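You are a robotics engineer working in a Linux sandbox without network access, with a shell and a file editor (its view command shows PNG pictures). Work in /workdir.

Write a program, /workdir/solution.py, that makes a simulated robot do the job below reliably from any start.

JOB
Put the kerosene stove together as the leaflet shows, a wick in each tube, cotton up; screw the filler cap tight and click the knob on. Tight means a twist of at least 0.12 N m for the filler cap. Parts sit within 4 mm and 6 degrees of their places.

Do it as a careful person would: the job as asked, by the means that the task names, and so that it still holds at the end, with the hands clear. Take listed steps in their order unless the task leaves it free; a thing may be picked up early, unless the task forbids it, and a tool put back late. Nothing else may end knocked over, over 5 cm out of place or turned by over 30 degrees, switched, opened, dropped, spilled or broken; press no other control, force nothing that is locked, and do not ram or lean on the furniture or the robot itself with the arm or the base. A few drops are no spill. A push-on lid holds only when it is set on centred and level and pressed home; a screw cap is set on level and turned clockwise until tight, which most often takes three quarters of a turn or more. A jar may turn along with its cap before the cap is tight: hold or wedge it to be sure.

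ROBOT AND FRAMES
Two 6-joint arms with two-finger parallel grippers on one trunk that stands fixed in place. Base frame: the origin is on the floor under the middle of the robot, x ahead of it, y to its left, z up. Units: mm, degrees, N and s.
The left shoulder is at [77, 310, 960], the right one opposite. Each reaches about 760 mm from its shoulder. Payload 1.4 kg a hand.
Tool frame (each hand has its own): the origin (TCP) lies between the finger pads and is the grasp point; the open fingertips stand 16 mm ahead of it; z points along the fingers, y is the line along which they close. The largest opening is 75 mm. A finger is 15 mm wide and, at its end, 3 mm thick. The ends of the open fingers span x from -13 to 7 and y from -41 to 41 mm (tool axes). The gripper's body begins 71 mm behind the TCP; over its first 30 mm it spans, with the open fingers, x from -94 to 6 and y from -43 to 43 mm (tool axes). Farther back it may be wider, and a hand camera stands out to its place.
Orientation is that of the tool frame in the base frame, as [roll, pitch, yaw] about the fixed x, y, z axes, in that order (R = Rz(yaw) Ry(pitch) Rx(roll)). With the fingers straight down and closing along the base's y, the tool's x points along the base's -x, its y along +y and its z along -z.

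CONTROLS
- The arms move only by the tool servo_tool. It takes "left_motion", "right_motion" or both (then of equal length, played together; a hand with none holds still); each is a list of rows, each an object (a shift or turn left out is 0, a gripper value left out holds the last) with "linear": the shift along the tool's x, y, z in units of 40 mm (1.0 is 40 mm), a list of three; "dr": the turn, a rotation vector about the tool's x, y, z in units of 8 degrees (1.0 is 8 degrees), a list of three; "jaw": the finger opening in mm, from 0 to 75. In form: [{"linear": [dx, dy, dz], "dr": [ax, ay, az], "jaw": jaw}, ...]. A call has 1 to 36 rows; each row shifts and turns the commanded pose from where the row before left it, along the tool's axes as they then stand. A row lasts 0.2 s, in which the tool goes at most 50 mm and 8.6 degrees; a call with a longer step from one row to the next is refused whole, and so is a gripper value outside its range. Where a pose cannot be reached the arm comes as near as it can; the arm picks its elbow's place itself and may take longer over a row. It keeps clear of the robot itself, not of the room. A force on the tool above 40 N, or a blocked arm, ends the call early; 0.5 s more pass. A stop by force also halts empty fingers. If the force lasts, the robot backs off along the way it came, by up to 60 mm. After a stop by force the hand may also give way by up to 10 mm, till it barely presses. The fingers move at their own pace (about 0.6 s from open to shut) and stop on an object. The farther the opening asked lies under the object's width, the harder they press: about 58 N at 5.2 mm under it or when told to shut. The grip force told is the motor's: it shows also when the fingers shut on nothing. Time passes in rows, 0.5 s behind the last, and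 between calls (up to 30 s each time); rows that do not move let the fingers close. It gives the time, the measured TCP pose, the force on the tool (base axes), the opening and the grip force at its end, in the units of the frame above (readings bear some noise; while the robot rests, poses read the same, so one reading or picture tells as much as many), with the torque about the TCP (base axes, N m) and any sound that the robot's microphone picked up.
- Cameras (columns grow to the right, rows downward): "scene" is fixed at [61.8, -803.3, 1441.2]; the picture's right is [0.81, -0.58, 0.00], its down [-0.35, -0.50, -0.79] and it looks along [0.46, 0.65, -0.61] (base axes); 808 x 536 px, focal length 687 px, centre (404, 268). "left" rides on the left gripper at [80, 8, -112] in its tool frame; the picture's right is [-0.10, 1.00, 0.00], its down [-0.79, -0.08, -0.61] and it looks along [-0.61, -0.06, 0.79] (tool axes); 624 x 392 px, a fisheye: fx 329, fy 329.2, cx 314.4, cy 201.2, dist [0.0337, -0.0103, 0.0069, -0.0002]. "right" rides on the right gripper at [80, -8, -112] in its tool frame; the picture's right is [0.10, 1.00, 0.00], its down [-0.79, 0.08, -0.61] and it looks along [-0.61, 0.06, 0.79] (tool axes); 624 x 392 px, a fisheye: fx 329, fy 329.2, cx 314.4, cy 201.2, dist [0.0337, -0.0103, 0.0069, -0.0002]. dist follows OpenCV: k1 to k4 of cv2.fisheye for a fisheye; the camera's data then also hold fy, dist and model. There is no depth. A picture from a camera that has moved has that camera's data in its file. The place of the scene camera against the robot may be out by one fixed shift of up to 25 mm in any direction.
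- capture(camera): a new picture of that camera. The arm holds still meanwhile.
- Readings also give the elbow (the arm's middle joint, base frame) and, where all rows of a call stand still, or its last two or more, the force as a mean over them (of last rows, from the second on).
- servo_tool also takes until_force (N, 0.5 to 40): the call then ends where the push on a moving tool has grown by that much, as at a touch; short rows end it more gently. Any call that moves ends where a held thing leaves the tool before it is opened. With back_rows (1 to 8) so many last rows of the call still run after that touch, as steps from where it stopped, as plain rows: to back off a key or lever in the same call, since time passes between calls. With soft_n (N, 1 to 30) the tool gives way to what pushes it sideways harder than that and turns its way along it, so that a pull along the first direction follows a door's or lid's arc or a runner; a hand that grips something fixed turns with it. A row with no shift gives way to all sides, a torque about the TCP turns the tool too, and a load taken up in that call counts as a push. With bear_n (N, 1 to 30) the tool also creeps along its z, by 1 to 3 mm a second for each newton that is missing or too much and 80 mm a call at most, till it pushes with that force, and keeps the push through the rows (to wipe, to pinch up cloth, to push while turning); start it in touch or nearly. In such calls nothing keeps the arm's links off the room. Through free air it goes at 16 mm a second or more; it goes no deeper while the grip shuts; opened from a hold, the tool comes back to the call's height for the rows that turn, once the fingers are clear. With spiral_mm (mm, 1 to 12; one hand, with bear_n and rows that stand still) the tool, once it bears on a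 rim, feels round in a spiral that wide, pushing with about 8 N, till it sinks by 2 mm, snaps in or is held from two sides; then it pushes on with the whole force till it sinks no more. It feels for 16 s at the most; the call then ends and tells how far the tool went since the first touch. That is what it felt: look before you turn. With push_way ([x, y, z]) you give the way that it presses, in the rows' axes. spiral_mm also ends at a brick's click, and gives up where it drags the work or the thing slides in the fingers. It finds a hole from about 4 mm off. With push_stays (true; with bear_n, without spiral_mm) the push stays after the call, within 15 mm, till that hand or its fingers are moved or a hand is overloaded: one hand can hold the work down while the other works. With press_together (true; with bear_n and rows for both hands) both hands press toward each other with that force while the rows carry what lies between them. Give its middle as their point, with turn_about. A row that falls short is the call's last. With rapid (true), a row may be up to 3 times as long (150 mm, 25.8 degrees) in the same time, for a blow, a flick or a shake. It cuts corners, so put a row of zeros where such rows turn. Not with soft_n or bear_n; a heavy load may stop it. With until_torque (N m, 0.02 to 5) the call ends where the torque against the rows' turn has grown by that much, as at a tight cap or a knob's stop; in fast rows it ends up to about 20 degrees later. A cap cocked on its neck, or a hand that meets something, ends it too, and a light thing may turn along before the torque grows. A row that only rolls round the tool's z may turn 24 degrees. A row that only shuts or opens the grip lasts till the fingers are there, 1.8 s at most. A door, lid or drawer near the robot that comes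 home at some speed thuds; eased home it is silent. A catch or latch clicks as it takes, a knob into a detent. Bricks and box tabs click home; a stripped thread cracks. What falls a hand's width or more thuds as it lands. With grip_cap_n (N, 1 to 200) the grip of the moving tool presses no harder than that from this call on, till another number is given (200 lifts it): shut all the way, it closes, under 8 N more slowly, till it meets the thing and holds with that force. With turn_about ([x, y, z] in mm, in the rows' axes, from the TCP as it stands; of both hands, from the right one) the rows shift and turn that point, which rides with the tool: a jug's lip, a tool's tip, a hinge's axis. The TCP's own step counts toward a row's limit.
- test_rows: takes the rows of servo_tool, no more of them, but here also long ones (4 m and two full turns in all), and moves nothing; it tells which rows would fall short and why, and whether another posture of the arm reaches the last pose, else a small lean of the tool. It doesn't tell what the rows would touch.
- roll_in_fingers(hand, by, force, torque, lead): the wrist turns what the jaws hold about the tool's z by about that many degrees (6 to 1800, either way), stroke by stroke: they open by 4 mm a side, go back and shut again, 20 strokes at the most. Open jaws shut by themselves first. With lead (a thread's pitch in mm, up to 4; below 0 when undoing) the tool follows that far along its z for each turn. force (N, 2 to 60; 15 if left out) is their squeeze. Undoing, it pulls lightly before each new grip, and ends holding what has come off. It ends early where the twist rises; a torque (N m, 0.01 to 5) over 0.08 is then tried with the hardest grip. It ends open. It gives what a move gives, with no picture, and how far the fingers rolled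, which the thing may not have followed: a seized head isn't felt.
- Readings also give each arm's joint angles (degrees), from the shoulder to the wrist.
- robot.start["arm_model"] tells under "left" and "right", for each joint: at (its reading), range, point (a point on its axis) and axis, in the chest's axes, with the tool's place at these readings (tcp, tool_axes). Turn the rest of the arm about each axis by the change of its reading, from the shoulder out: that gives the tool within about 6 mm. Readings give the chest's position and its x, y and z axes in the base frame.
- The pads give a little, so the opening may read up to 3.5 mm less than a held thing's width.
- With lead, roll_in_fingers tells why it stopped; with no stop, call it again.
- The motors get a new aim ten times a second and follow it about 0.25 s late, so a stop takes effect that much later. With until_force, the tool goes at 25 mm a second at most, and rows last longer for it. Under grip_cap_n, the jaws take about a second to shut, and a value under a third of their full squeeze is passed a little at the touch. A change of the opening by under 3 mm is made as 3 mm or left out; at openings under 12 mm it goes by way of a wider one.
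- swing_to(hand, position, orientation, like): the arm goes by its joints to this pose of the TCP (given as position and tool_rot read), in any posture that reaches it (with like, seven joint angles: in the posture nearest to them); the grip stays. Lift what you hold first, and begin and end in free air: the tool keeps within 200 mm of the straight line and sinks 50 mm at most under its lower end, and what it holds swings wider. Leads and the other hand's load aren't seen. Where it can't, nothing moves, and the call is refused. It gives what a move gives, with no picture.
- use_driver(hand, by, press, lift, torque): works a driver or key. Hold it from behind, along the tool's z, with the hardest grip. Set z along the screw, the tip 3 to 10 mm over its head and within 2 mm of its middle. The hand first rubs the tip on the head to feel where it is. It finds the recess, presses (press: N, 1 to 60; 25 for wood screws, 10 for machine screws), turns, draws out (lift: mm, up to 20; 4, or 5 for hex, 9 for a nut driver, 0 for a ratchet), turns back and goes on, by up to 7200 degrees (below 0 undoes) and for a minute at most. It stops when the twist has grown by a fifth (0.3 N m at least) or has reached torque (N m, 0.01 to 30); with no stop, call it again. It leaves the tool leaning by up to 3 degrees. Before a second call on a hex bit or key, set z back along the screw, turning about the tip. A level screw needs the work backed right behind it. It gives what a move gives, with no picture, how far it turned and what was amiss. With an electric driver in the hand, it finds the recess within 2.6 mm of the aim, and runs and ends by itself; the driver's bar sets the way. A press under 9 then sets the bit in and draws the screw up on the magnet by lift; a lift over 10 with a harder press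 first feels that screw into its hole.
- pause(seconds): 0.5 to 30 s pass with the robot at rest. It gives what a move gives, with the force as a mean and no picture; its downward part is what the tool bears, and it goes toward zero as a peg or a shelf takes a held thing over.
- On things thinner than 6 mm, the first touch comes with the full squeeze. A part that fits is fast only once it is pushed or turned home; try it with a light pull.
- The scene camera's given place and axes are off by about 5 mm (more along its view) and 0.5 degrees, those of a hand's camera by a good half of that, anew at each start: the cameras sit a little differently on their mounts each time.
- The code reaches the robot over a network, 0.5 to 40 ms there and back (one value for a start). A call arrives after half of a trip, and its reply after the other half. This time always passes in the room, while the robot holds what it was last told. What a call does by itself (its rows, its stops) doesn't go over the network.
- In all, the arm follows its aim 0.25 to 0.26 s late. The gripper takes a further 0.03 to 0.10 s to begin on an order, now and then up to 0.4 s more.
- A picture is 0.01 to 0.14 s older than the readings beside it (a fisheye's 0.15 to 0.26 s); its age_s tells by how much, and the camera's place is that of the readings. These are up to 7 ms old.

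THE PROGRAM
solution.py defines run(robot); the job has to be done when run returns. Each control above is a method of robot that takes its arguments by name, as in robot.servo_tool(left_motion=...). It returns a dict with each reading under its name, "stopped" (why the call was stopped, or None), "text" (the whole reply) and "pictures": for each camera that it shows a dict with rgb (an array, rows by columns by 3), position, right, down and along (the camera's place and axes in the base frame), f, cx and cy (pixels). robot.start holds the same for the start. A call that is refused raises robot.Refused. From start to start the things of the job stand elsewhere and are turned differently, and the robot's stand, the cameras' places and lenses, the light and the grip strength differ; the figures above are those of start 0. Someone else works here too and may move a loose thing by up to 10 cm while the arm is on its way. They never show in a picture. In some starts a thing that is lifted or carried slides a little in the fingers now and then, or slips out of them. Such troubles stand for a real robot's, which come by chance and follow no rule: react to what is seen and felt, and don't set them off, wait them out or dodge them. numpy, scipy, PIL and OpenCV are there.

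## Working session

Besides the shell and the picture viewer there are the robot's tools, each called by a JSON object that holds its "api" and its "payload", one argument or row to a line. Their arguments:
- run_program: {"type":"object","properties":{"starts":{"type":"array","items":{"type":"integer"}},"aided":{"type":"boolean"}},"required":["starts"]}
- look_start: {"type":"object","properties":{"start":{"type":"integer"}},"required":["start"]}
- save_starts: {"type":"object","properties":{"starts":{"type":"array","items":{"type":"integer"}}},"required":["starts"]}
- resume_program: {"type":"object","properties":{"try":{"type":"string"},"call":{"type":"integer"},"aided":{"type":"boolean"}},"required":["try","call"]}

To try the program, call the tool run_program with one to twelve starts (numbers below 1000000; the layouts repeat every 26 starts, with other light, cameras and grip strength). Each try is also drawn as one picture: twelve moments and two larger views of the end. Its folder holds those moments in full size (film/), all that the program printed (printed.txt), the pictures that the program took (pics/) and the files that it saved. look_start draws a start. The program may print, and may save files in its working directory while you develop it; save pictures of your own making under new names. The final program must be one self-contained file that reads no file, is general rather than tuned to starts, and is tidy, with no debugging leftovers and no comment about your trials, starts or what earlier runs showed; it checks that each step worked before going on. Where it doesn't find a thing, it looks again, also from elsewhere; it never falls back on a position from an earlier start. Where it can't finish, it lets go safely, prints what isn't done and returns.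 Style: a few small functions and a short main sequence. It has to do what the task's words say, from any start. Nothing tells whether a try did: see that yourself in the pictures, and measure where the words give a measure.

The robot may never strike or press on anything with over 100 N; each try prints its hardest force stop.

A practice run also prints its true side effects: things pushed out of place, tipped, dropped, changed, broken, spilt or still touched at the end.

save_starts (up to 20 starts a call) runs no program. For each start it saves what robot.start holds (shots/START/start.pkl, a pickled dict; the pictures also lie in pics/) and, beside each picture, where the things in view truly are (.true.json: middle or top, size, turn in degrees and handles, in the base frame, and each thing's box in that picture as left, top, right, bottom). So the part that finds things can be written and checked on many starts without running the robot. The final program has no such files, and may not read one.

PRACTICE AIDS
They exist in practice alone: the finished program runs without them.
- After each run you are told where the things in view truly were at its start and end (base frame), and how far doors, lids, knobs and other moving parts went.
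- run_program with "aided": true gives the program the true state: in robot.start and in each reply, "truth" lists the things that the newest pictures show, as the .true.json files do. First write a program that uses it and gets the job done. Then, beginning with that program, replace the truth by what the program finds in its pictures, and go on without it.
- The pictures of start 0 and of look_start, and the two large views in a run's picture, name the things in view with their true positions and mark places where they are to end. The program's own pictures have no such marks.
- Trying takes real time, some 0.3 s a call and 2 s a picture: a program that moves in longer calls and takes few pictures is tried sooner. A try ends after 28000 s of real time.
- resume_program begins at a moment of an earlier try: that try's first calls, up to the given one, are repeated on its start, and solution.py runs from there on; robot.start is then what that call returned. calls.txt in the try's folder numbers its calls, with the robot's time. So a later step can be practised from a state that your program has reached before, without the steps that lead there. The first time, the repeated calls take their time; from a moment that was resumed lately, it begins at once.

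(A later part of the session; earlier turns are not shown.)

View /workdir/v/a.png

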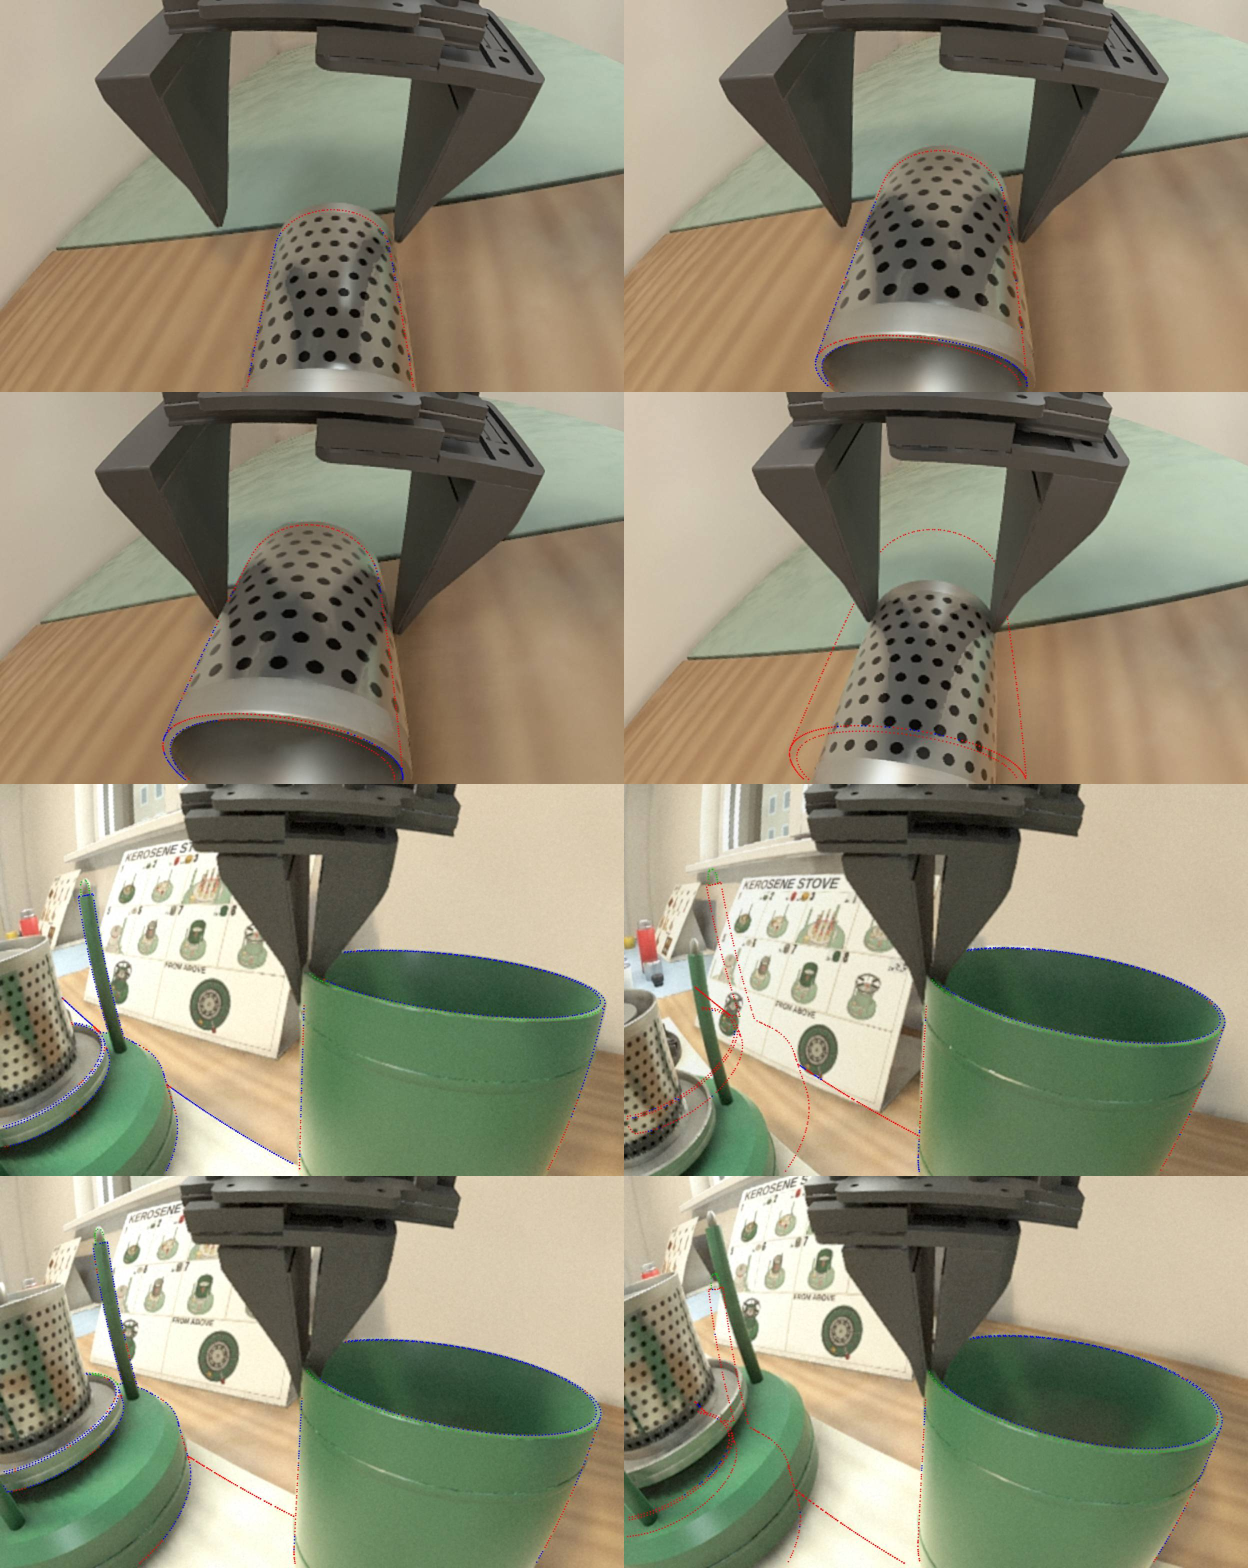

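```bash
cd /workdir && ls && wc -l src/* && cat mk.sh
```

```text
arm0.py
ba.py
baf.py
base.py
core.py
dev.py
ed.py
err8.pkl
exp1.py
exp2.py
exp3.py
f1.txt
f2.txt
fake.py
fin.sh
geo.json
geo0.py
hand.py
hyp0.pkl
hyp1.pkl
lg.sh
log.txt
mk.sh
off.py
pics
pv.py
replay.py
rp.py
runs
see0.py
shapefit.py
shots
sm.sh
solution.py
src
src_030
src_036
src_039
src_ok025
src_old1
start0
t1.py
t10.py
t11.py
t12.py
t13.py
t14.py
t15.py
t16.py
t17.py
t18.py
t19.py
t2.py
t20.py
t21.py
t22.py
t23.py
t24.py
t25.py
t26.py
t27.py
t28.py
t29.py
t3.py
t30.py
t31.py
t32.py
t33.py
t34.py
t35.py
t36.py
t37.py
t38.py
t39.py
t4.py
t40.py
t41.py
t42.py
t43.py
t44.py
t45.py
t46.py
t47.py
t48.py
t49.py
t5.py
t50.py
t51.py
t52.py
t53.py
t54.py
t55.py
t56.py
t57.py
t6.py
t60.py
t61.py
t62.py
t63.py
t64.py
t7.py
t8.py
t9.py
tools.py
v
x1.py
x10.py
x11.py
x12.py
x2.py
x3.py
x4.py
x5.py
x6.py
x7.py
x8.py
x9.py
xcommon.py
xlax.py
xlog.py
xrun.py
xsend.py
zo.py
   93 src/a_math.py
  179 src/b_shapes.py
  133 src/c_see.py
  139 src/d_world.py
  250 src/e_arm.py
   84 src/e_parts.py
  225 src/f_find.py
  123 src/g_plan.py
  185 src/h_move.py
  105 src/i_main.py
 1516 total
#!/bin/sh
# ./mk.sh            -> final solution.py ;  ./mk.sh extra.py ... -> core + extras
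cd /workdir; cat src/[a-z]_*.py > core.py; cat core.py "$@" > solution.py; python3 -c "import ast;ast.parse(open('solution.py').read())"
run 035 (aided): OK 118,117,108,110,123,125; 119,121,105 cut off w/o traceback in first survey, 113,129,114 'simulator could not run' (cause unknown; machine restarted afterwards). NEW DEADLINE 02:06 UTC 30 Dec
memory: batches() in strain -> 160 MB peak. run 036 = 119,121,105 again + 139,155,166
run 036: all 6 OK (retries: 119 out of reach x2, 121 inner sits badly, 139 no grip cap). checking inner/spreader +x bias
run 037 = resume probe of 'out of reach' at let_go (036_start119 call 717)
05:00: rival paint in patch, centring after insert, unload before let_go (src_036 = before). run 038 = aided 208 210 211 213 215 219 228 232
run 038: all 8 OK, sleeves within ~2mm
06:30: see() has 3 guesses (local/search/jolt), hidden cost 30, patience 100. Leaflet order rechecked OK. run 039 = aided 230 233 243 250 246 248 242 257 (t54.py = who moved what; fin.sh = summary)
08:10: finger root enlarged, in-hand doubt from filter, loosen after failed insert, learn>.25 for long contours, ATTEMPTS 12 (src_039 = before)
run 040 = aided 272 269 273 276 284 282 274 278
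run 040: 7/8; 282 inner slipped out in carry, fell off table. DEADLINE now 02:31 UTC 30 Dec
```

```bash
cd /workdir && cat src/h_move.py src/i_main.py
```

```text
# ---------------------------------------------------------------- moving parts

SLIP = 3, .3, 3, 1, 6, 1  # spreads of a slide in the fingers
FREE = 1, 0, 1, 0, 1, 0  # the shifts and turns of a part that the closing fingers leave as they are


def approach(arm, part):
    """Brings the open fingers round the part, making sure on the way that it is still there."""
    world, was, loose = arm.world, part.middle(), not part.lodged()
    arm.other().park()
    arm.jaw = min(OPEN, part.width + part.play)
    arm.travel(raised(part.place() @ part.grip, HOVER))
    for height in (12, 0, 0):
        picture = arm.glance()
        part.loosen((abs(tilt_of(part.place()) - 90) < 30) * np.array((1, 1, 0, 0, 0, 1)))
        quality, = world.see([picture], [part], unsure(part, part.place(), 8 if loose else 3))
        share, paint = patch(picture, part)
        if loose and (share > .4 and quality + .3 * max(0, paint) < .3 or norm(part.middle() - was) > 12):
            leave(arm, part, f'the {part.name} is not where it was')
        goal = raised(part.place() @ part.grip, height)
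        if norm((arm.place() - goal)[:3, 3]) > 1.5:
            arm.slide(goal)
            arm.settle(goal, 1.2)


def leave(arm, part, why):
    """Draws the open hand straight up off a part that has to be looked for again."""
    rise = (part.place() @ part.grip)[2, 3] + HOVER - arm.place()[2, 3]
    part.lose()
    arm.grip(min(OPEN, part.width + part.play))
    arm.slide(raised(arm.place(), rise))
    raise Trouble(why)


def pick(arm, part):
    approach(arm, part)
    miss, doubt = untwist(inv(arm.place()) @ part.place() @ part.grip) * FREE, part.doubt(arm) * FREE
    arm.grip(0, part.force)
    if not part.fits(arm.width):
        leave(arm, part, f'the grip on the {part.name} failed')
    arm.load, part.source, arm.world.clicked = part, part.place(), False
    part.put(twist(miss) @ inv(part.grip), np.maximum(doubt, (.7, .3, .7, .7, 1.5, .7)), arm)
    arm.slide(raised(arm.place(), HOVER))
    examine([arm], part)


def examine(eyes, part):
    """Looks how the part sits in the hand."""
    world, pictures = part.world, [eye.glance() for eye in eyes]
    part.loosen(np.divide(SLIP, 8) * (len(eyes) - 1))
    if part.base is not world.stove:
        world.see(pictures, [part.base])
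    world.see(pictures, [part], SLIP)


def onlookers(arm, part, goal):
    """Brings the other hand's camera to where it sees the part go in. Gives the arms that can look."""
    reach = part.shape.rings[:, 2].max()
    rings = np.array([part.place(), raised(goal, part.stages[-1])])[:, None] @ ROUND[::3]
    points = apply(rings, np.array([(reach + 2, 0, 0), (reach + 2, 0, 12)])).reshape(-1, 3)
    for distance in (280, 280, 400):
        cost, pose = vantage(arm.other(), points, distance + reach / 2, 60, arm.place()[:3, 1], part.stages[0] + 15)
        if np.isfinite(cost):
            arm.other().jaw = OPEN
            arm.other().travel(pose)
            return [arm.other(), arm]
    return [arm]


def line_up(eyes, part, aim, within):
    """Brings the held part to the pose that aim() gives, till the pictures show it there."""
    part.carrier.slide(aim() @ inv(part.pose))
    for _ in range(4):
        part.carrier.settle(aim() @ inv(part.pose), .6)
        examine(eyes, part)
        miss = norm((part.place() - aim())[:2, 3])
        if miss < within:
            break
    if miss > within + 3:
        raise Trouble(f'the {part.name} cannot be lined up')


def insert(arm, part):
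    """Lines the part up over its seat, stage by stage, and lowers it; where it catches, tries again."""
    top, seats = part.stages[0] + 15, part.seat @ part.spins
    seat = seats[seat_costs(arm, part, seats).argmin()]

    def aim(height):
        if np.isinf(seat_costs(arm, part, seat[None])):
            raise Trouble(f'the {part.name} sits badly in the hand')
        return raised(part.base.place() @ seat, height)

    def rise():
        return (part.place() - part.base.place() @ seat)[2, 3]
    arm.travel(aim(top) @ inv(part.pose))
    try:
        eyes = onlookers(arm, part, aim(0))
        examine(eyes, part)
        for attempt in range(5):
            for height in part.stages[-1 if attempt else 0:]:
                line_up(eyes, part, partial(aim, height), .9 if height == part.stages[-1] else 2)
            aside = np.r_[arm.world.rng.normal(0, 1.2, 2), 0] * (attempt > 1)
            arm.slide(frame(aside) @ aim(part.drop - 3) @ inv(part.pose), 4)
            examine(eyes, part)
            if rise() < part.drop + part.snag:
                if not part.drop and norm((part.place() - aim(0))[:2, 3]) > 1.2:
                    line_up(eyes, part, partial(aim, .5), .8)
                return eyes
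            part.loosen(SLIP)
        raise Trouble(f'the {part.name} does not go in')
    except Trouble:
        arm.slide(raised(arm.place(), top - rise()))
        raise


def let_go(arm, pose, spreads=0, carrier=None):
    """Leaves the load's weight to what it rests on, at this pose; then opens the hand and lifts it off."""
    part, arm.load = arm.load, None
    part.put(pose, spreads, carrier)
    arm.send(arm.joints)
    arm.grip(min(OPEN, part.width + PLAY))
    arm.slide(raised(arm.place(), HOVER))


def set_down(arm, part, goal):
    """Rests the part on the board, to be taken again in another grip."""
    arm.travel(raised(goal, HOVER) @ inv(part.pose))
    examine([arm], part)
    line_up([arm], part, partial(raised, goal, 19), 1)
    arm.slide(raised(goal, -1) @ inv(part.pose), 3)
    arm.settle(raised(goal, -1) @ inv(part.pose), 2)
    let_go(arm, goal, unsure(part, goal, 2))


def seated(eyes, part):
    """Whether the pictures show the part in its place."""
    quality = max(part.world.see([eye.glance() for eye in eyes], [part], (3, 3, 8, 3, 3, 0)))
    off = inv(part.seat) @ part.pose
    shift = apply(off, part.shape.middle)[0] - part.shape.middle
    return quality > .35 and norm(shift[:2]) < 4 and shift[2] < part.snag and tilt_of(off) < 6


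def move(world, part):
    """Moves a part one step toward its seat or, if no hand can get at it, its neighbour out of the way."""
    for lost in world.parts:
        if lost.pose is None and (lost is part or lost.last is not None):
            find_wick(world, lost) if lost.shape is WICK else find(world, [lost])
    if part.pose is None:
        raise Trouble(f'the {part.name} is not to be seen')
    wanted, step = part, plan(world, part)
    if not step:
        part = neighbour(world, wanted)
        step = part and plan(world, part, wanted)
    if not step:
        if not wanted.lodged():
            wanted.lose()
        raise Trouble(f'no grip for the {wanted.name}')
    arm, pose, goal, final = step
    part.put(pose, unsure(part, pose, 2))
    pick(arm, part)
    if not final:
        return set_down(arm, part, goal)
    eyes = insert(arm, part)
    let_go(arm, part.seat, 1, part.base)
    done = seated(eyes, part)
    arm.other().park()
    if not done:
        part.put(part.place(), 2)
        raise Trouble(f'the {part.name} is not in its place')


def retreat(world):
    """Puts back what a hand still holds, opens both hands and parks them, the last to come first."""
    for arm in (world.mover, world.mover.other()):
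        part = arm.load
        arm.send([], rest=4)
        if part and part.fits(arm.width):
            set_down(arm, part, part.source)
        elif part:
            arm.load = None
            part.lose()
        arm.grip(min(OPEN, arm.width + PLAY))
        arm.park()


# ---------------------------------------------------------------- the job

ATTEMPTS = 12


def tighten(world, cap):
    """Runs the cap down in a grip that slips before the stove turns, then pulls it tight in a hard one."""
    arm, angle = plan_strokes(world, cap)
    approach(arm, cap)
    yaw, snug = untwist(cap.pose)[5], False

    def tool(turned):
        return world.stove.place() @ frame((*NECK, height), np.multiply.outer(yaw - turned, Z)) @ cap.grip
    for _ in range(1800 // angle):
        height = np.clip(cap.place()[2, 3] - .5, NECK_SHOULDER, cap.seat[2, 3])
        force, step, stroke, limit = (200, 1, 20, .32) if snug else (22, 40, angle, .15)
        arm.settle(tool(0), 1)
        arm.grip(0, force)
        if not cap.fits(arm.width):
            leave(arm, cap, 'the filler cap is not on the neck')
        for turned in np.array_split(np.linspace(0, stroke, stroke // min(step, 6) + 1)[1:], -(-stroke // step)):
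            arm.glide(arm.joints_for(tool(turned)), push=2)
            resists = arm.reply[arm.side + '_wrist_torque'][2] > limit
            if resists:
                break
        arm.grip(cap.width + PLAY)
        cap.loosen((.3, .3, 1, .3, .3, 0))
        world.see([arm.glance()], [cap])
        if snug and resists:
            break
        snug = resists
        arm.glide(arm.joints_for(tool(np.linspace(turned[-1], 0, stroke // 7 + 2))))
    arm.slide(raised(arm.place(), HOVER))
    if not (snug and resists and cap.pose[2, 3] < NECK_SHOULDER + 3):
        raise Trouble('the filler cap is not tight')


def press(world, knob):
    """Pushes the knob down with the shut fingertips, harder and harder, until it snaps on."""
    leans = np.arange(10, 41, 5)
    tips = ROUND[:, None] @ pointing(knob.shape.rings[-1, 3] * Z, 0, leans) @ frame((-6, 0, -16))
    costs = np.array([strain(arm, knob.place() @ tips.reshape(-1, 4, 4), HOVER, 40, [*arm.other().body, knob])
                      for arm in world.arms]).reshape(2, -1, len(leans)) + ((leans - 10) / 10) ** 2
    k, *best = np.unravel_index(costs.argmin(), costs.shape)
    arm, tip = world.arms[k], knob.seat @ tips[tuple(best)]
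    arm.other().park()
    arm.jaw = 40
    arm.travel(raised(world.stove.place() @ tip, HOVER))
    arm.glance()
    arm.slide(raised(world.stove.place() @ tip, 10))
    arm.glance()
    arm.grip(0)
    arm.settle(raised(world.stove.place() @ tip, 10))
    arm.slide(world.stove.place() @ tip, 3)
    for force in range(4, 36, 4):
        arm.glide(arm.joints_for(world.stove.place() @ tip[None]), push=force)
        if world.clicked:
            break
    arm.glide(np.array([arm.joints] * 4), push=np.linspace(force, 0, 5)[1:])
    arm.slide(raised(arm.place(), HOVER))
    arm.grip(40)
    if not world.clicked:
        if not seated([arm], knob):
            knob.lose()
        raise Trouble('the knob has not clicked on')


def install(world, part, finish=None):
    """Brings a part to its seat and finishes it there; after trouble, starts over from where it is."""
    for attempt in range(ATTEMPTS):
        try:
            if attempt:
                retreat(world)
            for _ in range(5):
                if part.carrier is not part.base:
                    move(world, part)
            if part.carrier is part.base:
                return finish and finish(world, part)
        except Trouble as trouble:
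            print(f'{trouble}; trying again')
            part.dislike += world.rng.uniform(0, 2, len(part.dislike))
    raise Trouble(f'gave up on the {part.name}')


def run(robot):
    world = World()
    world.stand.put(frame((-450, 0, -752)))
    world.arms = [Arm(robot, world, side) for side in ('left', 'right')]
    cap, knob, wicks, inner, spreader, outer, shield, support = stove_parts(world)
    to_do = [cap, knob, *wicks, inner, spreader, outer, shield, support]
    try:
        find_stove(world)
        for wick, cup in zip(wicks, CUPS):
            wick.put(frame((*cup, 0)), .3)
        find(world, [shield, support, knob, cap, outer, inner, spreader])
        while to_do:
            install(world, to_do[0], {cap: tighten, knob: press}.get(to_do[0]))
            to_do.pop(0)
    except (Trouble, robot.Refused) as trouble:
        print(f'{trouble}. Not done: ' + ', '.join(part.name for part in to_do))
    for _ in range(3):
        try:
            return retreat(world)
        except (Trouble, robot.Refused) as trouble:
            print(f'The hands are not clear: {trouble}')
```

```bash
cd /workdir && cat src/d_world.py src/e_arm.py
```

```text
# ---------------------------------------------------------------- what is known of the room

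class Thing:
    """A rigid body, posed in the frame of whatever carries it. While it is not found, its pose is None.

    The arms keep farther from it by its berth."""

    def __init__(self, world, shape, pose=None, carrier=None, spreads=np.zeros(6), berth=0):
        self.world, self.shape, self.pose, self.carrier, self.berth = world, shape, pose, carrier, berth
        self.slot = world.reserve(spreads)
        world.things.append(self)

    def place(self, change=None):
        """Its pose in the world, were the world's state changed so."""
        pose = self.pose if change is None else self.pose @ twist(change[self.slot])
        return self.carrier.place(change) @ pose if self.carrier else pose

    def gain(self):
        """How it moves in the world as the state changes."""
        rows = self.carrier.gain() if self.carrier else np.zeros((6, len(self.world.state)))
        rows[:, self.slot] += adjoint(self.place())
        return rows

    def doubt(self, other):
        """Spreads of its pose against another thing or an arm, in that one's axes."""
        rows = adjoint(inv(other.place())) @ (self.gain() - other.gain())
        return np.sqrt(abs(np.diag(rows @ self.world.cov @ rows.T)))

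    def middle(self):
        return apply(self.place(), self.shape.middle)[0]

    def put(self, pose, spreads=0, carrier=None):
        """Forgets what was known of the thing and sets it down anew."""
        self.pose, self.carrier = pose, carrier
        self.world.cov[self.slot], self.world.cov[:, self.slot] = 0, 0
        if pose is not None:
            self.loosen(spreads)

    def loosen(self, spreads):
        """Allows for a shift and turn in the carrier's axes, about the pads that hold it or its middle."""
        pivot = PAD * Z if isinstance(self.carrier, Arm) else apply(self.pose, self.shape.middle)[0]
        root = adjoint(inv(self.pose) @ frame(pivot)) * spreads
        self.world.cov[self.slot, self.slot] += root @ root.T


class World:
    """A Kalman filter over the poses of all things, the robot's stand and the errors of its arms."""

    def __init__(self):
        self.state, self.cov = np.zeros(0), np.zeros((0, 0))
        self.things, self.parts, self.arms, self.mover, self.clicked = [], [], [], None, False
        self.rng = np.random.default_rng(0)
        self.stand, self.stove = Thing(self, STAND, berth=12), Thing(self, STOVE)
        self.board, self.table = (Thing(self, shape, frame(), berth=-2) for shape in (BOARD, TABLE))
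        self.rack, self.leaflet = Thing(self, RACK, frame()), Thing(self, LEAFLET, frame())
        self.landmarks = [self.stove, self.board, self.rack]

    def reserve(self, spreads):
        n, k = len(self.state), len(spreads)
        self.state, self.cov = np.pad(self.state, (0, k)), np.pad(self.cov, (0, k))
        self.cov[n:, n:] = np.diag(np.square(spreads))
        return slice(n, n + k)

    def found(self, skip=()):
        return [thing for thing in self.things if thing.pose is not None and thing not in skip]

    def moving(self):
        return [thing for arm in self.arms for thing in arm.body]

    def view(self, camera, change=None):
        """Poses in the camera's frame, were the state changed so."""
        to_camera = inv(camera.place(change))
        return {thing: to_camera @ thing.place(change) for thing in self.found((camera,))}

    def match(self, picture, things, search=True):
        """Fits the things' outlines to the picture. Gives the fitted contour; nothing is learnt yet."""
        eye = picture.camera.gain()
        rows = np.concatenate([adjoint(inv(thing.place())) @ (thing.gain() - eye) for thing in things])
        sizes, ways = np.linalg.eigh(rows @ self.cov @ rows.T)
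        gain = self.cov @ rows.T @ (ways[:, sizes > 1e-6] / np.sqrt(sizes[sizes > 1e-6]))
        moves, x = (rows @ gain).reshape(len(things), 6, -1), np.zeros(gain.shape[1])
        for reach in (None, 7, 4, 2)[not search:]:
            contour = Contour(picture, self.view(picture.camera, gain @ x), things, 3 if reach else 4)
            shift = moves[contour.owner].transpose(0, 2, 1) @ contour.shift
            if reach:
                x, cov = contour.refine(shift, x, reach)
            else:
                x = contour.search(shift, x, self.rng)
        contour.change, contour.learnt = gain @ x, gain @ (np.eye(len(x)) - cov) @ gain.T
        contour.quality, contour.surprise = contour.found.sum() / (np.where(contour.clear, 1, .7).sum() + 3), x @ x
        return contour

    def learn(self, contour):
        self.state, self.cov = self.state + contour.change, self.cov - contour.learnt
        for thing in self.found():
            thing.pose = thing.pose @ twist(self.state[thing.slot])
            self.state[thing.slot] = 0

    def see(self, pictures, things, jolt=None):
        """Learns where the things are, and gives how well each picture shows them.

        Three guesses compete: the things are just where they were thought to be, or near there, or the first
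        has been jolted by such spreads. The last is believed only on good evidence."""
        before, outcomes = (self.state, self.cov, [thing.pose for thing in self.things]), []
        for doubt, search, spreads in ((.02, False, 0), (0, True, 0), (.12, True, jolt))[:2 + (jolt is not None)]:
            self.recall(*before)
            things[0].loosen(spreads)
            contours = []
            for picture in pictures:
                contours.append(self.match(picture, things, search))
                if contours[-1].quality > (.35 if len(contours[-1].found) < 150 else .25):
                    self.learn(contours[-1])
            worth = np.mean([contour.quality - .01 * contour.surprise for contour in contours]) - doubt
            outcomes.append((worth, contours, (self.state, self.cov, [thing.pose for thing in self.things])))
        _, contours, after = max(outcomes, key=lambda outcome: outcome[0])
        self.recall(*after)
        return [contour.quality for contour in contours]

    def recall(self, state, cov, poses):
        self.state, self.cov = state.copy(), cov.copy()
        for thing, pose in zip(self.things, poses):
            thing.pose = pose

    def clearance(self, points, radii=0, skip=(), easy=()):
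        """The least gap, up to FAR, round each set of bunches of balls. Easy things may be passed closely."""
        gaps, radii = np.full(len(points), FAR), np.broadcast_to(radii, points.shape[1])
        reach = norm(points - points[:, :, :1], axis=3).max(2)
        for thing in self.found(skip):
            away = norm(points[:, :, 0] - thing.middle(), axis=2) - thing.shape.radius - thing.berth
            i, j = np.nonzero(away - reach - radii < gaps[:, None])
            scale, margin = (4, thing.berth + 2) if thing in easy else (1, thing.berth)
            for count in (1, BUNCH):
                own = apply(inv(thing.place()), points[i, j, :count].reshape(-1, 3))
                gap = thing.shape.distance(own).reshape(-1, count).min(1) - radii[j] - margin
                np.minimum.at(gaps, i, gap * scale)
                i, j = np.array([i, j])[:, (gap - reach[i, j]) * scale < gaps[i]]
        return gaps


# ---------------------------------------------------------------- arms

LINKS = ((0, 0, 0), (20, 0, 0), (0, 0, 264), (245, 0, 60), (74, 0, 0), (0, 0, 0))
AXES = np.array([Z, Y, Y, Y, Z, X])
FLANGE = frame((166.4, 0, -44), 90 * Y)
LIMITS = np.array([(-140, -88, -66, -88, -88, -118), (140, 118, 85, 88, 88, 118)])
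LEVERS = np.array([7, 7, 6, 4, 3, 2])  # mm that the hand moves for a degree of each joint
STIFFNESS = np.array([80, 80, 80, 10, 10, 10]) * 1000 * RAD  # N mm a degree
FRICTION = .28  # degrees by which a joint trails its command
SAG = np.array([[8], [1.5]])  # the most that a command is shifted and turned to make up for a miss
SHAKE = FRICTION * np.array([2, -2, 1.7, -1.7, 1.4, -1.4, 1, -1, .6, -.6, 0])
PARKED = 35, -15, 5, 82, 0, 0
WAVES = 30
PAD = 7  # the pads' middle lies this far ahead of the TCP
OPEN = 75
FAR = 50.
FINGER_SKIN = bunches(np.r_[FINGERS[1].skin(9), [p for p in FINGERS[1].skin(4) if p[2] > -8]]).reshape(-1, 3)


class Arm:
    """One arm with its gripper and camera. Its joints' errors are learnt from the pictures."""

    def __init__(self, robot, world, side):
        self.robot, self.world, self.side = robot, world, side
        model = robot.start['arm_model'][side]['point']
        self.root = frame(np.add(robot.start['chest position'], (*model[0][:2], model[1][2])))
        self.waves, self.phases = world.rng.normal(0, 1 / 55, (6, WAVES)), world.rng.uniform(0, 7, WAVES)
        self.slot = world.reserve(np.tile(np.r_[.15, 1.3, np.full(WAVES, .7 * np.sqrt(2 / WAVES))], 6))
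        self.camera = Thing(world, CAMERA, None, self, (1.5, 1.5, 3, .2, .2, .2))
        self.fingers = [Thing(world, FINGERS[k], None, self) for k in (1, -1)]
        self.limbs = [Thing(world, shape, None, world.stand) for shape in LIMBS]
        self.body = [self.camera, *self.fingers, *self.limbs, Thing(world, HAND, frame(), self)]
        for thing in self.body:
            thing.berth = 15
        self.read(robot.start)
        self.order, self.jaw, self.load, self.sag = self.reading, OPEN, None, np.zeros((2, 3))
        data = robot.start['pictures'][side]
        mount = frame(data['position'])
        mount[:3, :3] = np.c_[data['right'], data['down'], data['along']]
        self.camera.pose = twist(untwist(inv(self.reading) @ mount))
        self.skin = bunches(np.r_[HAND.skin(12), apply(self.camera.pose, CAMERA.skin(10))])
        world.mover = self

    def other(self):
        return self.world.arms[self is self.world.arms[0]]

    def read(self, reply):
        turn = Rotation.from_euler('xyz', reply[self.side + '_tool_rot'], degrees=True)
        self.reading = frame(reply[self.side + '_position'], turn.as_rotvec(degrees=True))
        self.reply, self.width, self.joints = reply, reply[self.side + '_gripper_width'], self.solve(self.reading)
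        self.fingers[0].pose, self.fingers[1].pose = frame(np.outer((.5, -.5), self.width * Y))
        for limb, joint, slant in zip(self.limbs, self.chain(self.joints)[1:], (0, np.arctan2(245, 60) / RAD, 90, 0)):
            limb.pose = joint @ spin(Y, slant)

    def chain(self, joints):
        """Frames of the six joints and of the tool, in the robot's frame."""
        frames = [self.root]
        for link, axis, angle in zip(LINKS, AXES, np.moveaxis(joints, -1, 0)):
            frames.append(frames[-1] @ frame(link, np.multiply.outer(angle, axis)))
        return np.array(np.broadcast_arrays(*frames[1:], frames[-1] @ FLANGE))

    def solve(self, pose):
        """Joint angles for poses in the robot's frame; out of reach, the elbow comes out straight."""
        wrist = inv(self.root) @ pose @ inv(FLANGE)
        x, y, z = np.moveaxis(wrist[..., :3, 3], -1, 0)
        swing = np.arctan2(y, x) / RAD
        m = spin(Z, -swing) @ wrist
        dip = np.arctan2(-m[..., 2, 0], m[..., 0, 0])
        out, up = np.hypot(x, y) - 74 * np.cos(dip) - 20, z + 74 * np.sin(dip)
        upper, fore = 264, np.hypot(245, 60)
        bend = np.arccos(np.clip((out ** 2 + up ** 2 - upper ** 2 - fore ** 2) / (2 * upper * fore), -1, 1))
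        lift = np.arctan2(out, up) - np.arctan2(fore * np.sin(bend), upper + fore * np.cos(bend))
        elbow = bend - np.arctan2(245, 60)
        return np.stack([swing * RAD, lift, elbow, dip - lift - elbow, np.arcsin(np.clip(m[..., 1, 0], -1, 1)),
                         np.arctan2(-m[..., 1, 2], m[..., 1, 1])], -1) / RAD

    def error_terms(self, joints):
        """Each joint's error is a passing part, a fixed one and smooth waves over the posture."""
        waves = np.cos(joints @ self.waves + self.phases)
        return np.concatenate([np.ones(waves.shape[:-1] + (2,)), waves], -1)

    def error(self, joints, change=None):
        weights = self.world.state[self.slot] + (0 if change is None else change[self.slot])
        return self.error_terms(joints) @ weights.reshape(6, -1).T

    def frames(self, joints, change=None):
        """Where the joints and the tool truly are in the world at these readings."""
        return self.world.stand.place(change) @ self.chain(joints + self.error(joints, change))

    def place(self, change=None):
        return self.frames(self.joints, change)[-1]

    def gain(self):
        rows = self.world.stand.gain()
        moves = np.array([adjoint(f)[:, 3:] @ axis for f, axis in zip(self.frames(self.joints), AXES)])
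        rows[:, self.slot] = np.kron(moves.T, self.error_terms(self.joints))
        return rows

    def joints_for(self, pose):
        """The joint readings at which the tool truly has these poses in the world."""
        true = self.solve(inv(self.world.stand.pose) @ pose)
        return true - self.error(true - self.error(true))

    def slack(self, joints):
        return np.minimum(joints - LIMITS[0], LIMITS[1] - joints).min(-1)

    def clearance(self, joints, jaw, load=None, skip=(), easy=()):
        """The least gap around the arm, its hand and the bunched points of a load, at each posture."""
        frames = self.frames(joints)
        links = [frames[k, :, :3, 3] * (1 - t) + frames[k + 1, :, :3, 3] * t
                 for k, count in ((2, BUNCH - 5), (3, 4)) for t in np.linspace(0, 1, count)]
        points = [np.stack(links, 1), apply(frames[4], 65 * Z[None]), apply(frames[-1], self.skin.reshape(-1, 3))]
        points += [apply(frames[-1] @ frame(np.multiply.outer(jaw / 2, side * Y)), FINGER_SKIN * (1, side, 1))
                   for side in (1, -1)]
        points += [] if load is None else [apply(frames[-1], load.reshape(-1, 3))]
        points = np.concatenate(points, 1).reshape(len(joints), -1, BUNCH, 3)
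        radii = np.r_[42, [1] * len(self.skin), [0] * (points.shape[1] - len(self.skin) - 1)]
        return self.world.clearance(points, radii, [*self.body, self.load, *skip], easy)

    def bend(self, joints, push=0):
        """How far the command must lead the soft joints to bear the load and to press straight down."""
        frames = self.chain(joints)
        axes, origins = np.einsum('j...ik,jk->...ji', frames[:-1, ..., :3, :3], AXES), frames[:-1, ..., :3, 3]
        forces = [(PAD * Z, -push)]
        if self.load:
            forces.append((apply(self.load.pose, self.load.shape.middle)[0], self.load.weight))
        return sum((np.cross(apply(frames[-1], at[None]) - np.moveaxis(origins, 0, -2), Z) * axes).sum(-1)
                   * np.asarray(force)[..., None] for at, force in forces) / STIFFNESS

    def send(self, joints, rest=2, **options):
        """Commands postures, one a row."""
        poses = self.chain(np.reshape(joints, (-1, 6)))[-1]
        poses = [self.order, *poses @ twist((self.sag @ poses[:, :3, :3]).reshape(-1, 6))]
        steps = [untwist(inv(a) @ b) for a, b in zip(poses, poses[1:])]
        steps = [row for step in steps for row in split(step)] + [np.zeros(6)] * rest
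        rows = [{'linear': (s[:3] / 40).tolist(), 'dr': (s[3:] / 8).tolist(), 'jaw': float(self.jaw)} for s in steps]
        for motion in batches(rows, 36):
            before = self.joints
            self.read(self.robot.servo_tool(**{self.side + '_motion': motion}, **options))
            self.drift(abs(self.joints - before))
            self.world.clicked |= any(sound in self.reply['text'] for sound in ('snap', 'click'))
            if self.reply['stopped'] or 'short by' in self.reply['text']:
                lead = 0 if self.reply['stopped'] else self.bend(self.joints)
                self.order, self.sag = self.chain(self.joints + lead)[-1], 0 * self.sag
                raise Trouble(f'the {self.side} arm was stopped: {self.reply["stopped"] or "out of reach"}')
        self.order = poses[-1]

    def drift(self, travel):
        """Lets the passing part of each joint's error fade and be renewed as the joints move."""
        world, k = self.world, np.arange(self.slot.start, self.slot.stop, WAVES + 2)
        keep = np.exp(-.03 - travel / 3 - travel.sum() / 100)
        world.state[k] *= keep
        world.cov[k] *= keep[:, None]
        world.cov[:, k] *= keep
        world.cov[k, k] += .15 ** 2 * (1 - keep ** 2)

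    def route(self, goal, margin=18):
        """A chain of postures to the goal that keeps clear of everything, by two random trees that meet."""
        ends, rng = np.array([self.joints, goal]), self.world.rng
        load = self.load and bunches(apply(self.load.pose, self.load.shape.skin(8)))
        room = self.clearance(ends, self.jaw, load) - 1.5

        def clear(a, b):
            joints = np.linspace(a, b, int(norm((b - a) * LEVERS) / 12) + 2)
            need = np.minimum(margin, (room + .05 * norm((joints[:, None] - ends) * LEVERS, axis=2)).min(1))
            return all((self.clearance(joints[k], self.jaw, load) >= need[k]).all()
                       for k in (np.s_[::-5], np.s_[:]))
        trees = [[ends[0]]], [[ends[1]]]
        for k in range(2000):
            own, other = trees[k % 2], trees[1 - k % 2]
            branch, size = own[rng.integers(len(own))], rng.uniform(.3, 1) * min(120 + 3 * k, 200)
            if k:
                pose = self.chain(branch[-1] + (other[0][0] - branch[-1]) * rng.uniform(0, .8) ** 3)[-1]
                node = self.solve(frame(rng.normal((-.2, 0, .8), .2 + min(k, 80) / 200) * size) @ pose
                                  @ frame(turn=rng.normal(0, min(k, 80) / 1000, 3) * size))
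                if self.slack(node) < 2 or not clear(branch[-1], node):
                    continue
                branch = branch + [node]
                own.append(branch)
            rest = min(other, key=lambda way: norm((way[-1] - branch[-1]) * LEVERS))
            if clear(branch[-1], rest[-1]):
                nodes = (branch + rest[::-1])[::1 - k % 2 * 2]
                for i in range(len(nodes)):
                    del nodes[i + 1:next((j for j in range(len(nodes) - 1, i + 1, -1) if clear(nodes[i], nodes[j])), 0)]
                return nodes
        raise Trouble(f'no clear way for the {self.side} arm')

    def travel(self, pose):
        """Goes to a pose round everything that is known, easing at each corner of the way."""
        corners, joints, self.world.mover = self.route(self.joints_for(pose)), [], self
        for a, b in zip(corners, corners[1:]):
            ends = self.chain(np.linspace(a, b, 9))[-1]
            steps = np.abs([untwist(inv(p) @ q) for p, q in zip(ends, ends[1:])])
            n = int(12 * max(norm(steps[:, :3], axis=1).max() / (22 if self.load else 38),
                             norm(steps[:, 3:], axis=1).max() / 7)) + 1
            t = np.arange(1, n + 1)[:, None] / n
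            joints += [*a + (b - a) * t * t * (3 - 2 * t)]
        self.glide(np.array(joints))

    def glide(self, joints, push=0, **options):
        """Runs through postures, allowing for the joints' give and friction."""
        way = np.tanh(np.diff(joints, axis=0, prepend=[self.joints]) / .03)
        self.send(joints + self.bend(joints, push) + FRICTION * way, **options)

    def slide(self, pose, speed=10, **options):
        """Goes straight to a nearby pose."""
        step = untwist(inv(self.place()) @ pose)
        n = int(max(norm(step[:3]) / speed, norm(step[3:]) / 5)) + 1
        self.glide(self.joints_for(self.place() @ twist(np.arange(1, n + 1)[:, None] / n * step)), **options)

    def settle(self, pose, within=.8):
        """Shakes the joints through their friction onto a pose that is already near."""
        goal = self.joints_for(pose)
        for k in range(4):
            if norm((self.place() - pose)[:3, 3] * (1, 1, .3)) < within:
                break
            miss = untwist(inv(self.reading) @ self.chain(goal)[-1]).reshape(2, 3) @ self.reading[:3, :3].T
            self.sag = np.clip(self.sag + .5 * (k > 0) * miss, -SAG, SAG)
            self.send(goal + self.bend(goal) + np.outer(SHAKE, np.sign(goal - self.joints)))

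    def grip(self, jaw, force=200):
        self.jaw = jaw
        self.send([], rest=6, grip_cap_n=force)

    def pose_at(self, posture):
        """The tool's pose for a posture of the left arm, which the right one mirrors."""
        return self.frames(np.multiply(posture, (np.sign(self.root[1, 3]), 1, 1, 1, 1, 1)))[-1]

    def park(self):
        if norm((self.place() - self.pose_at(PARKED))[:3, 3]) > 40:
            self.travel(self.pose_at(PARKED))

    def look(self):
        return Picture(self.robot.capture(camera=self.side)['pictures'][self.side], self.camera)

    def glance(self):
        """Takes a picture, and learns from it where the hand and the stove are."""
        world, picture = self.world, self.look()
        world.stove.loosen((.2, .2, 0, 0, 0, .1))
        world.see([picture], world.landmarks, (8, 8, 0, 0, 0, 4))
        return picture


def split(step):
    """A step as equal rows that are short enough for the servo."""
    n = int(max(norm(step[:3]) / 48, norm(step[3:]) / 8.3)) + 1
    ends = twist(np.arange(n + 1)[:, None] / n * step)
    return [untwist(inv(a) @ b) for a, b in zip(ends, ends[1:])]
```

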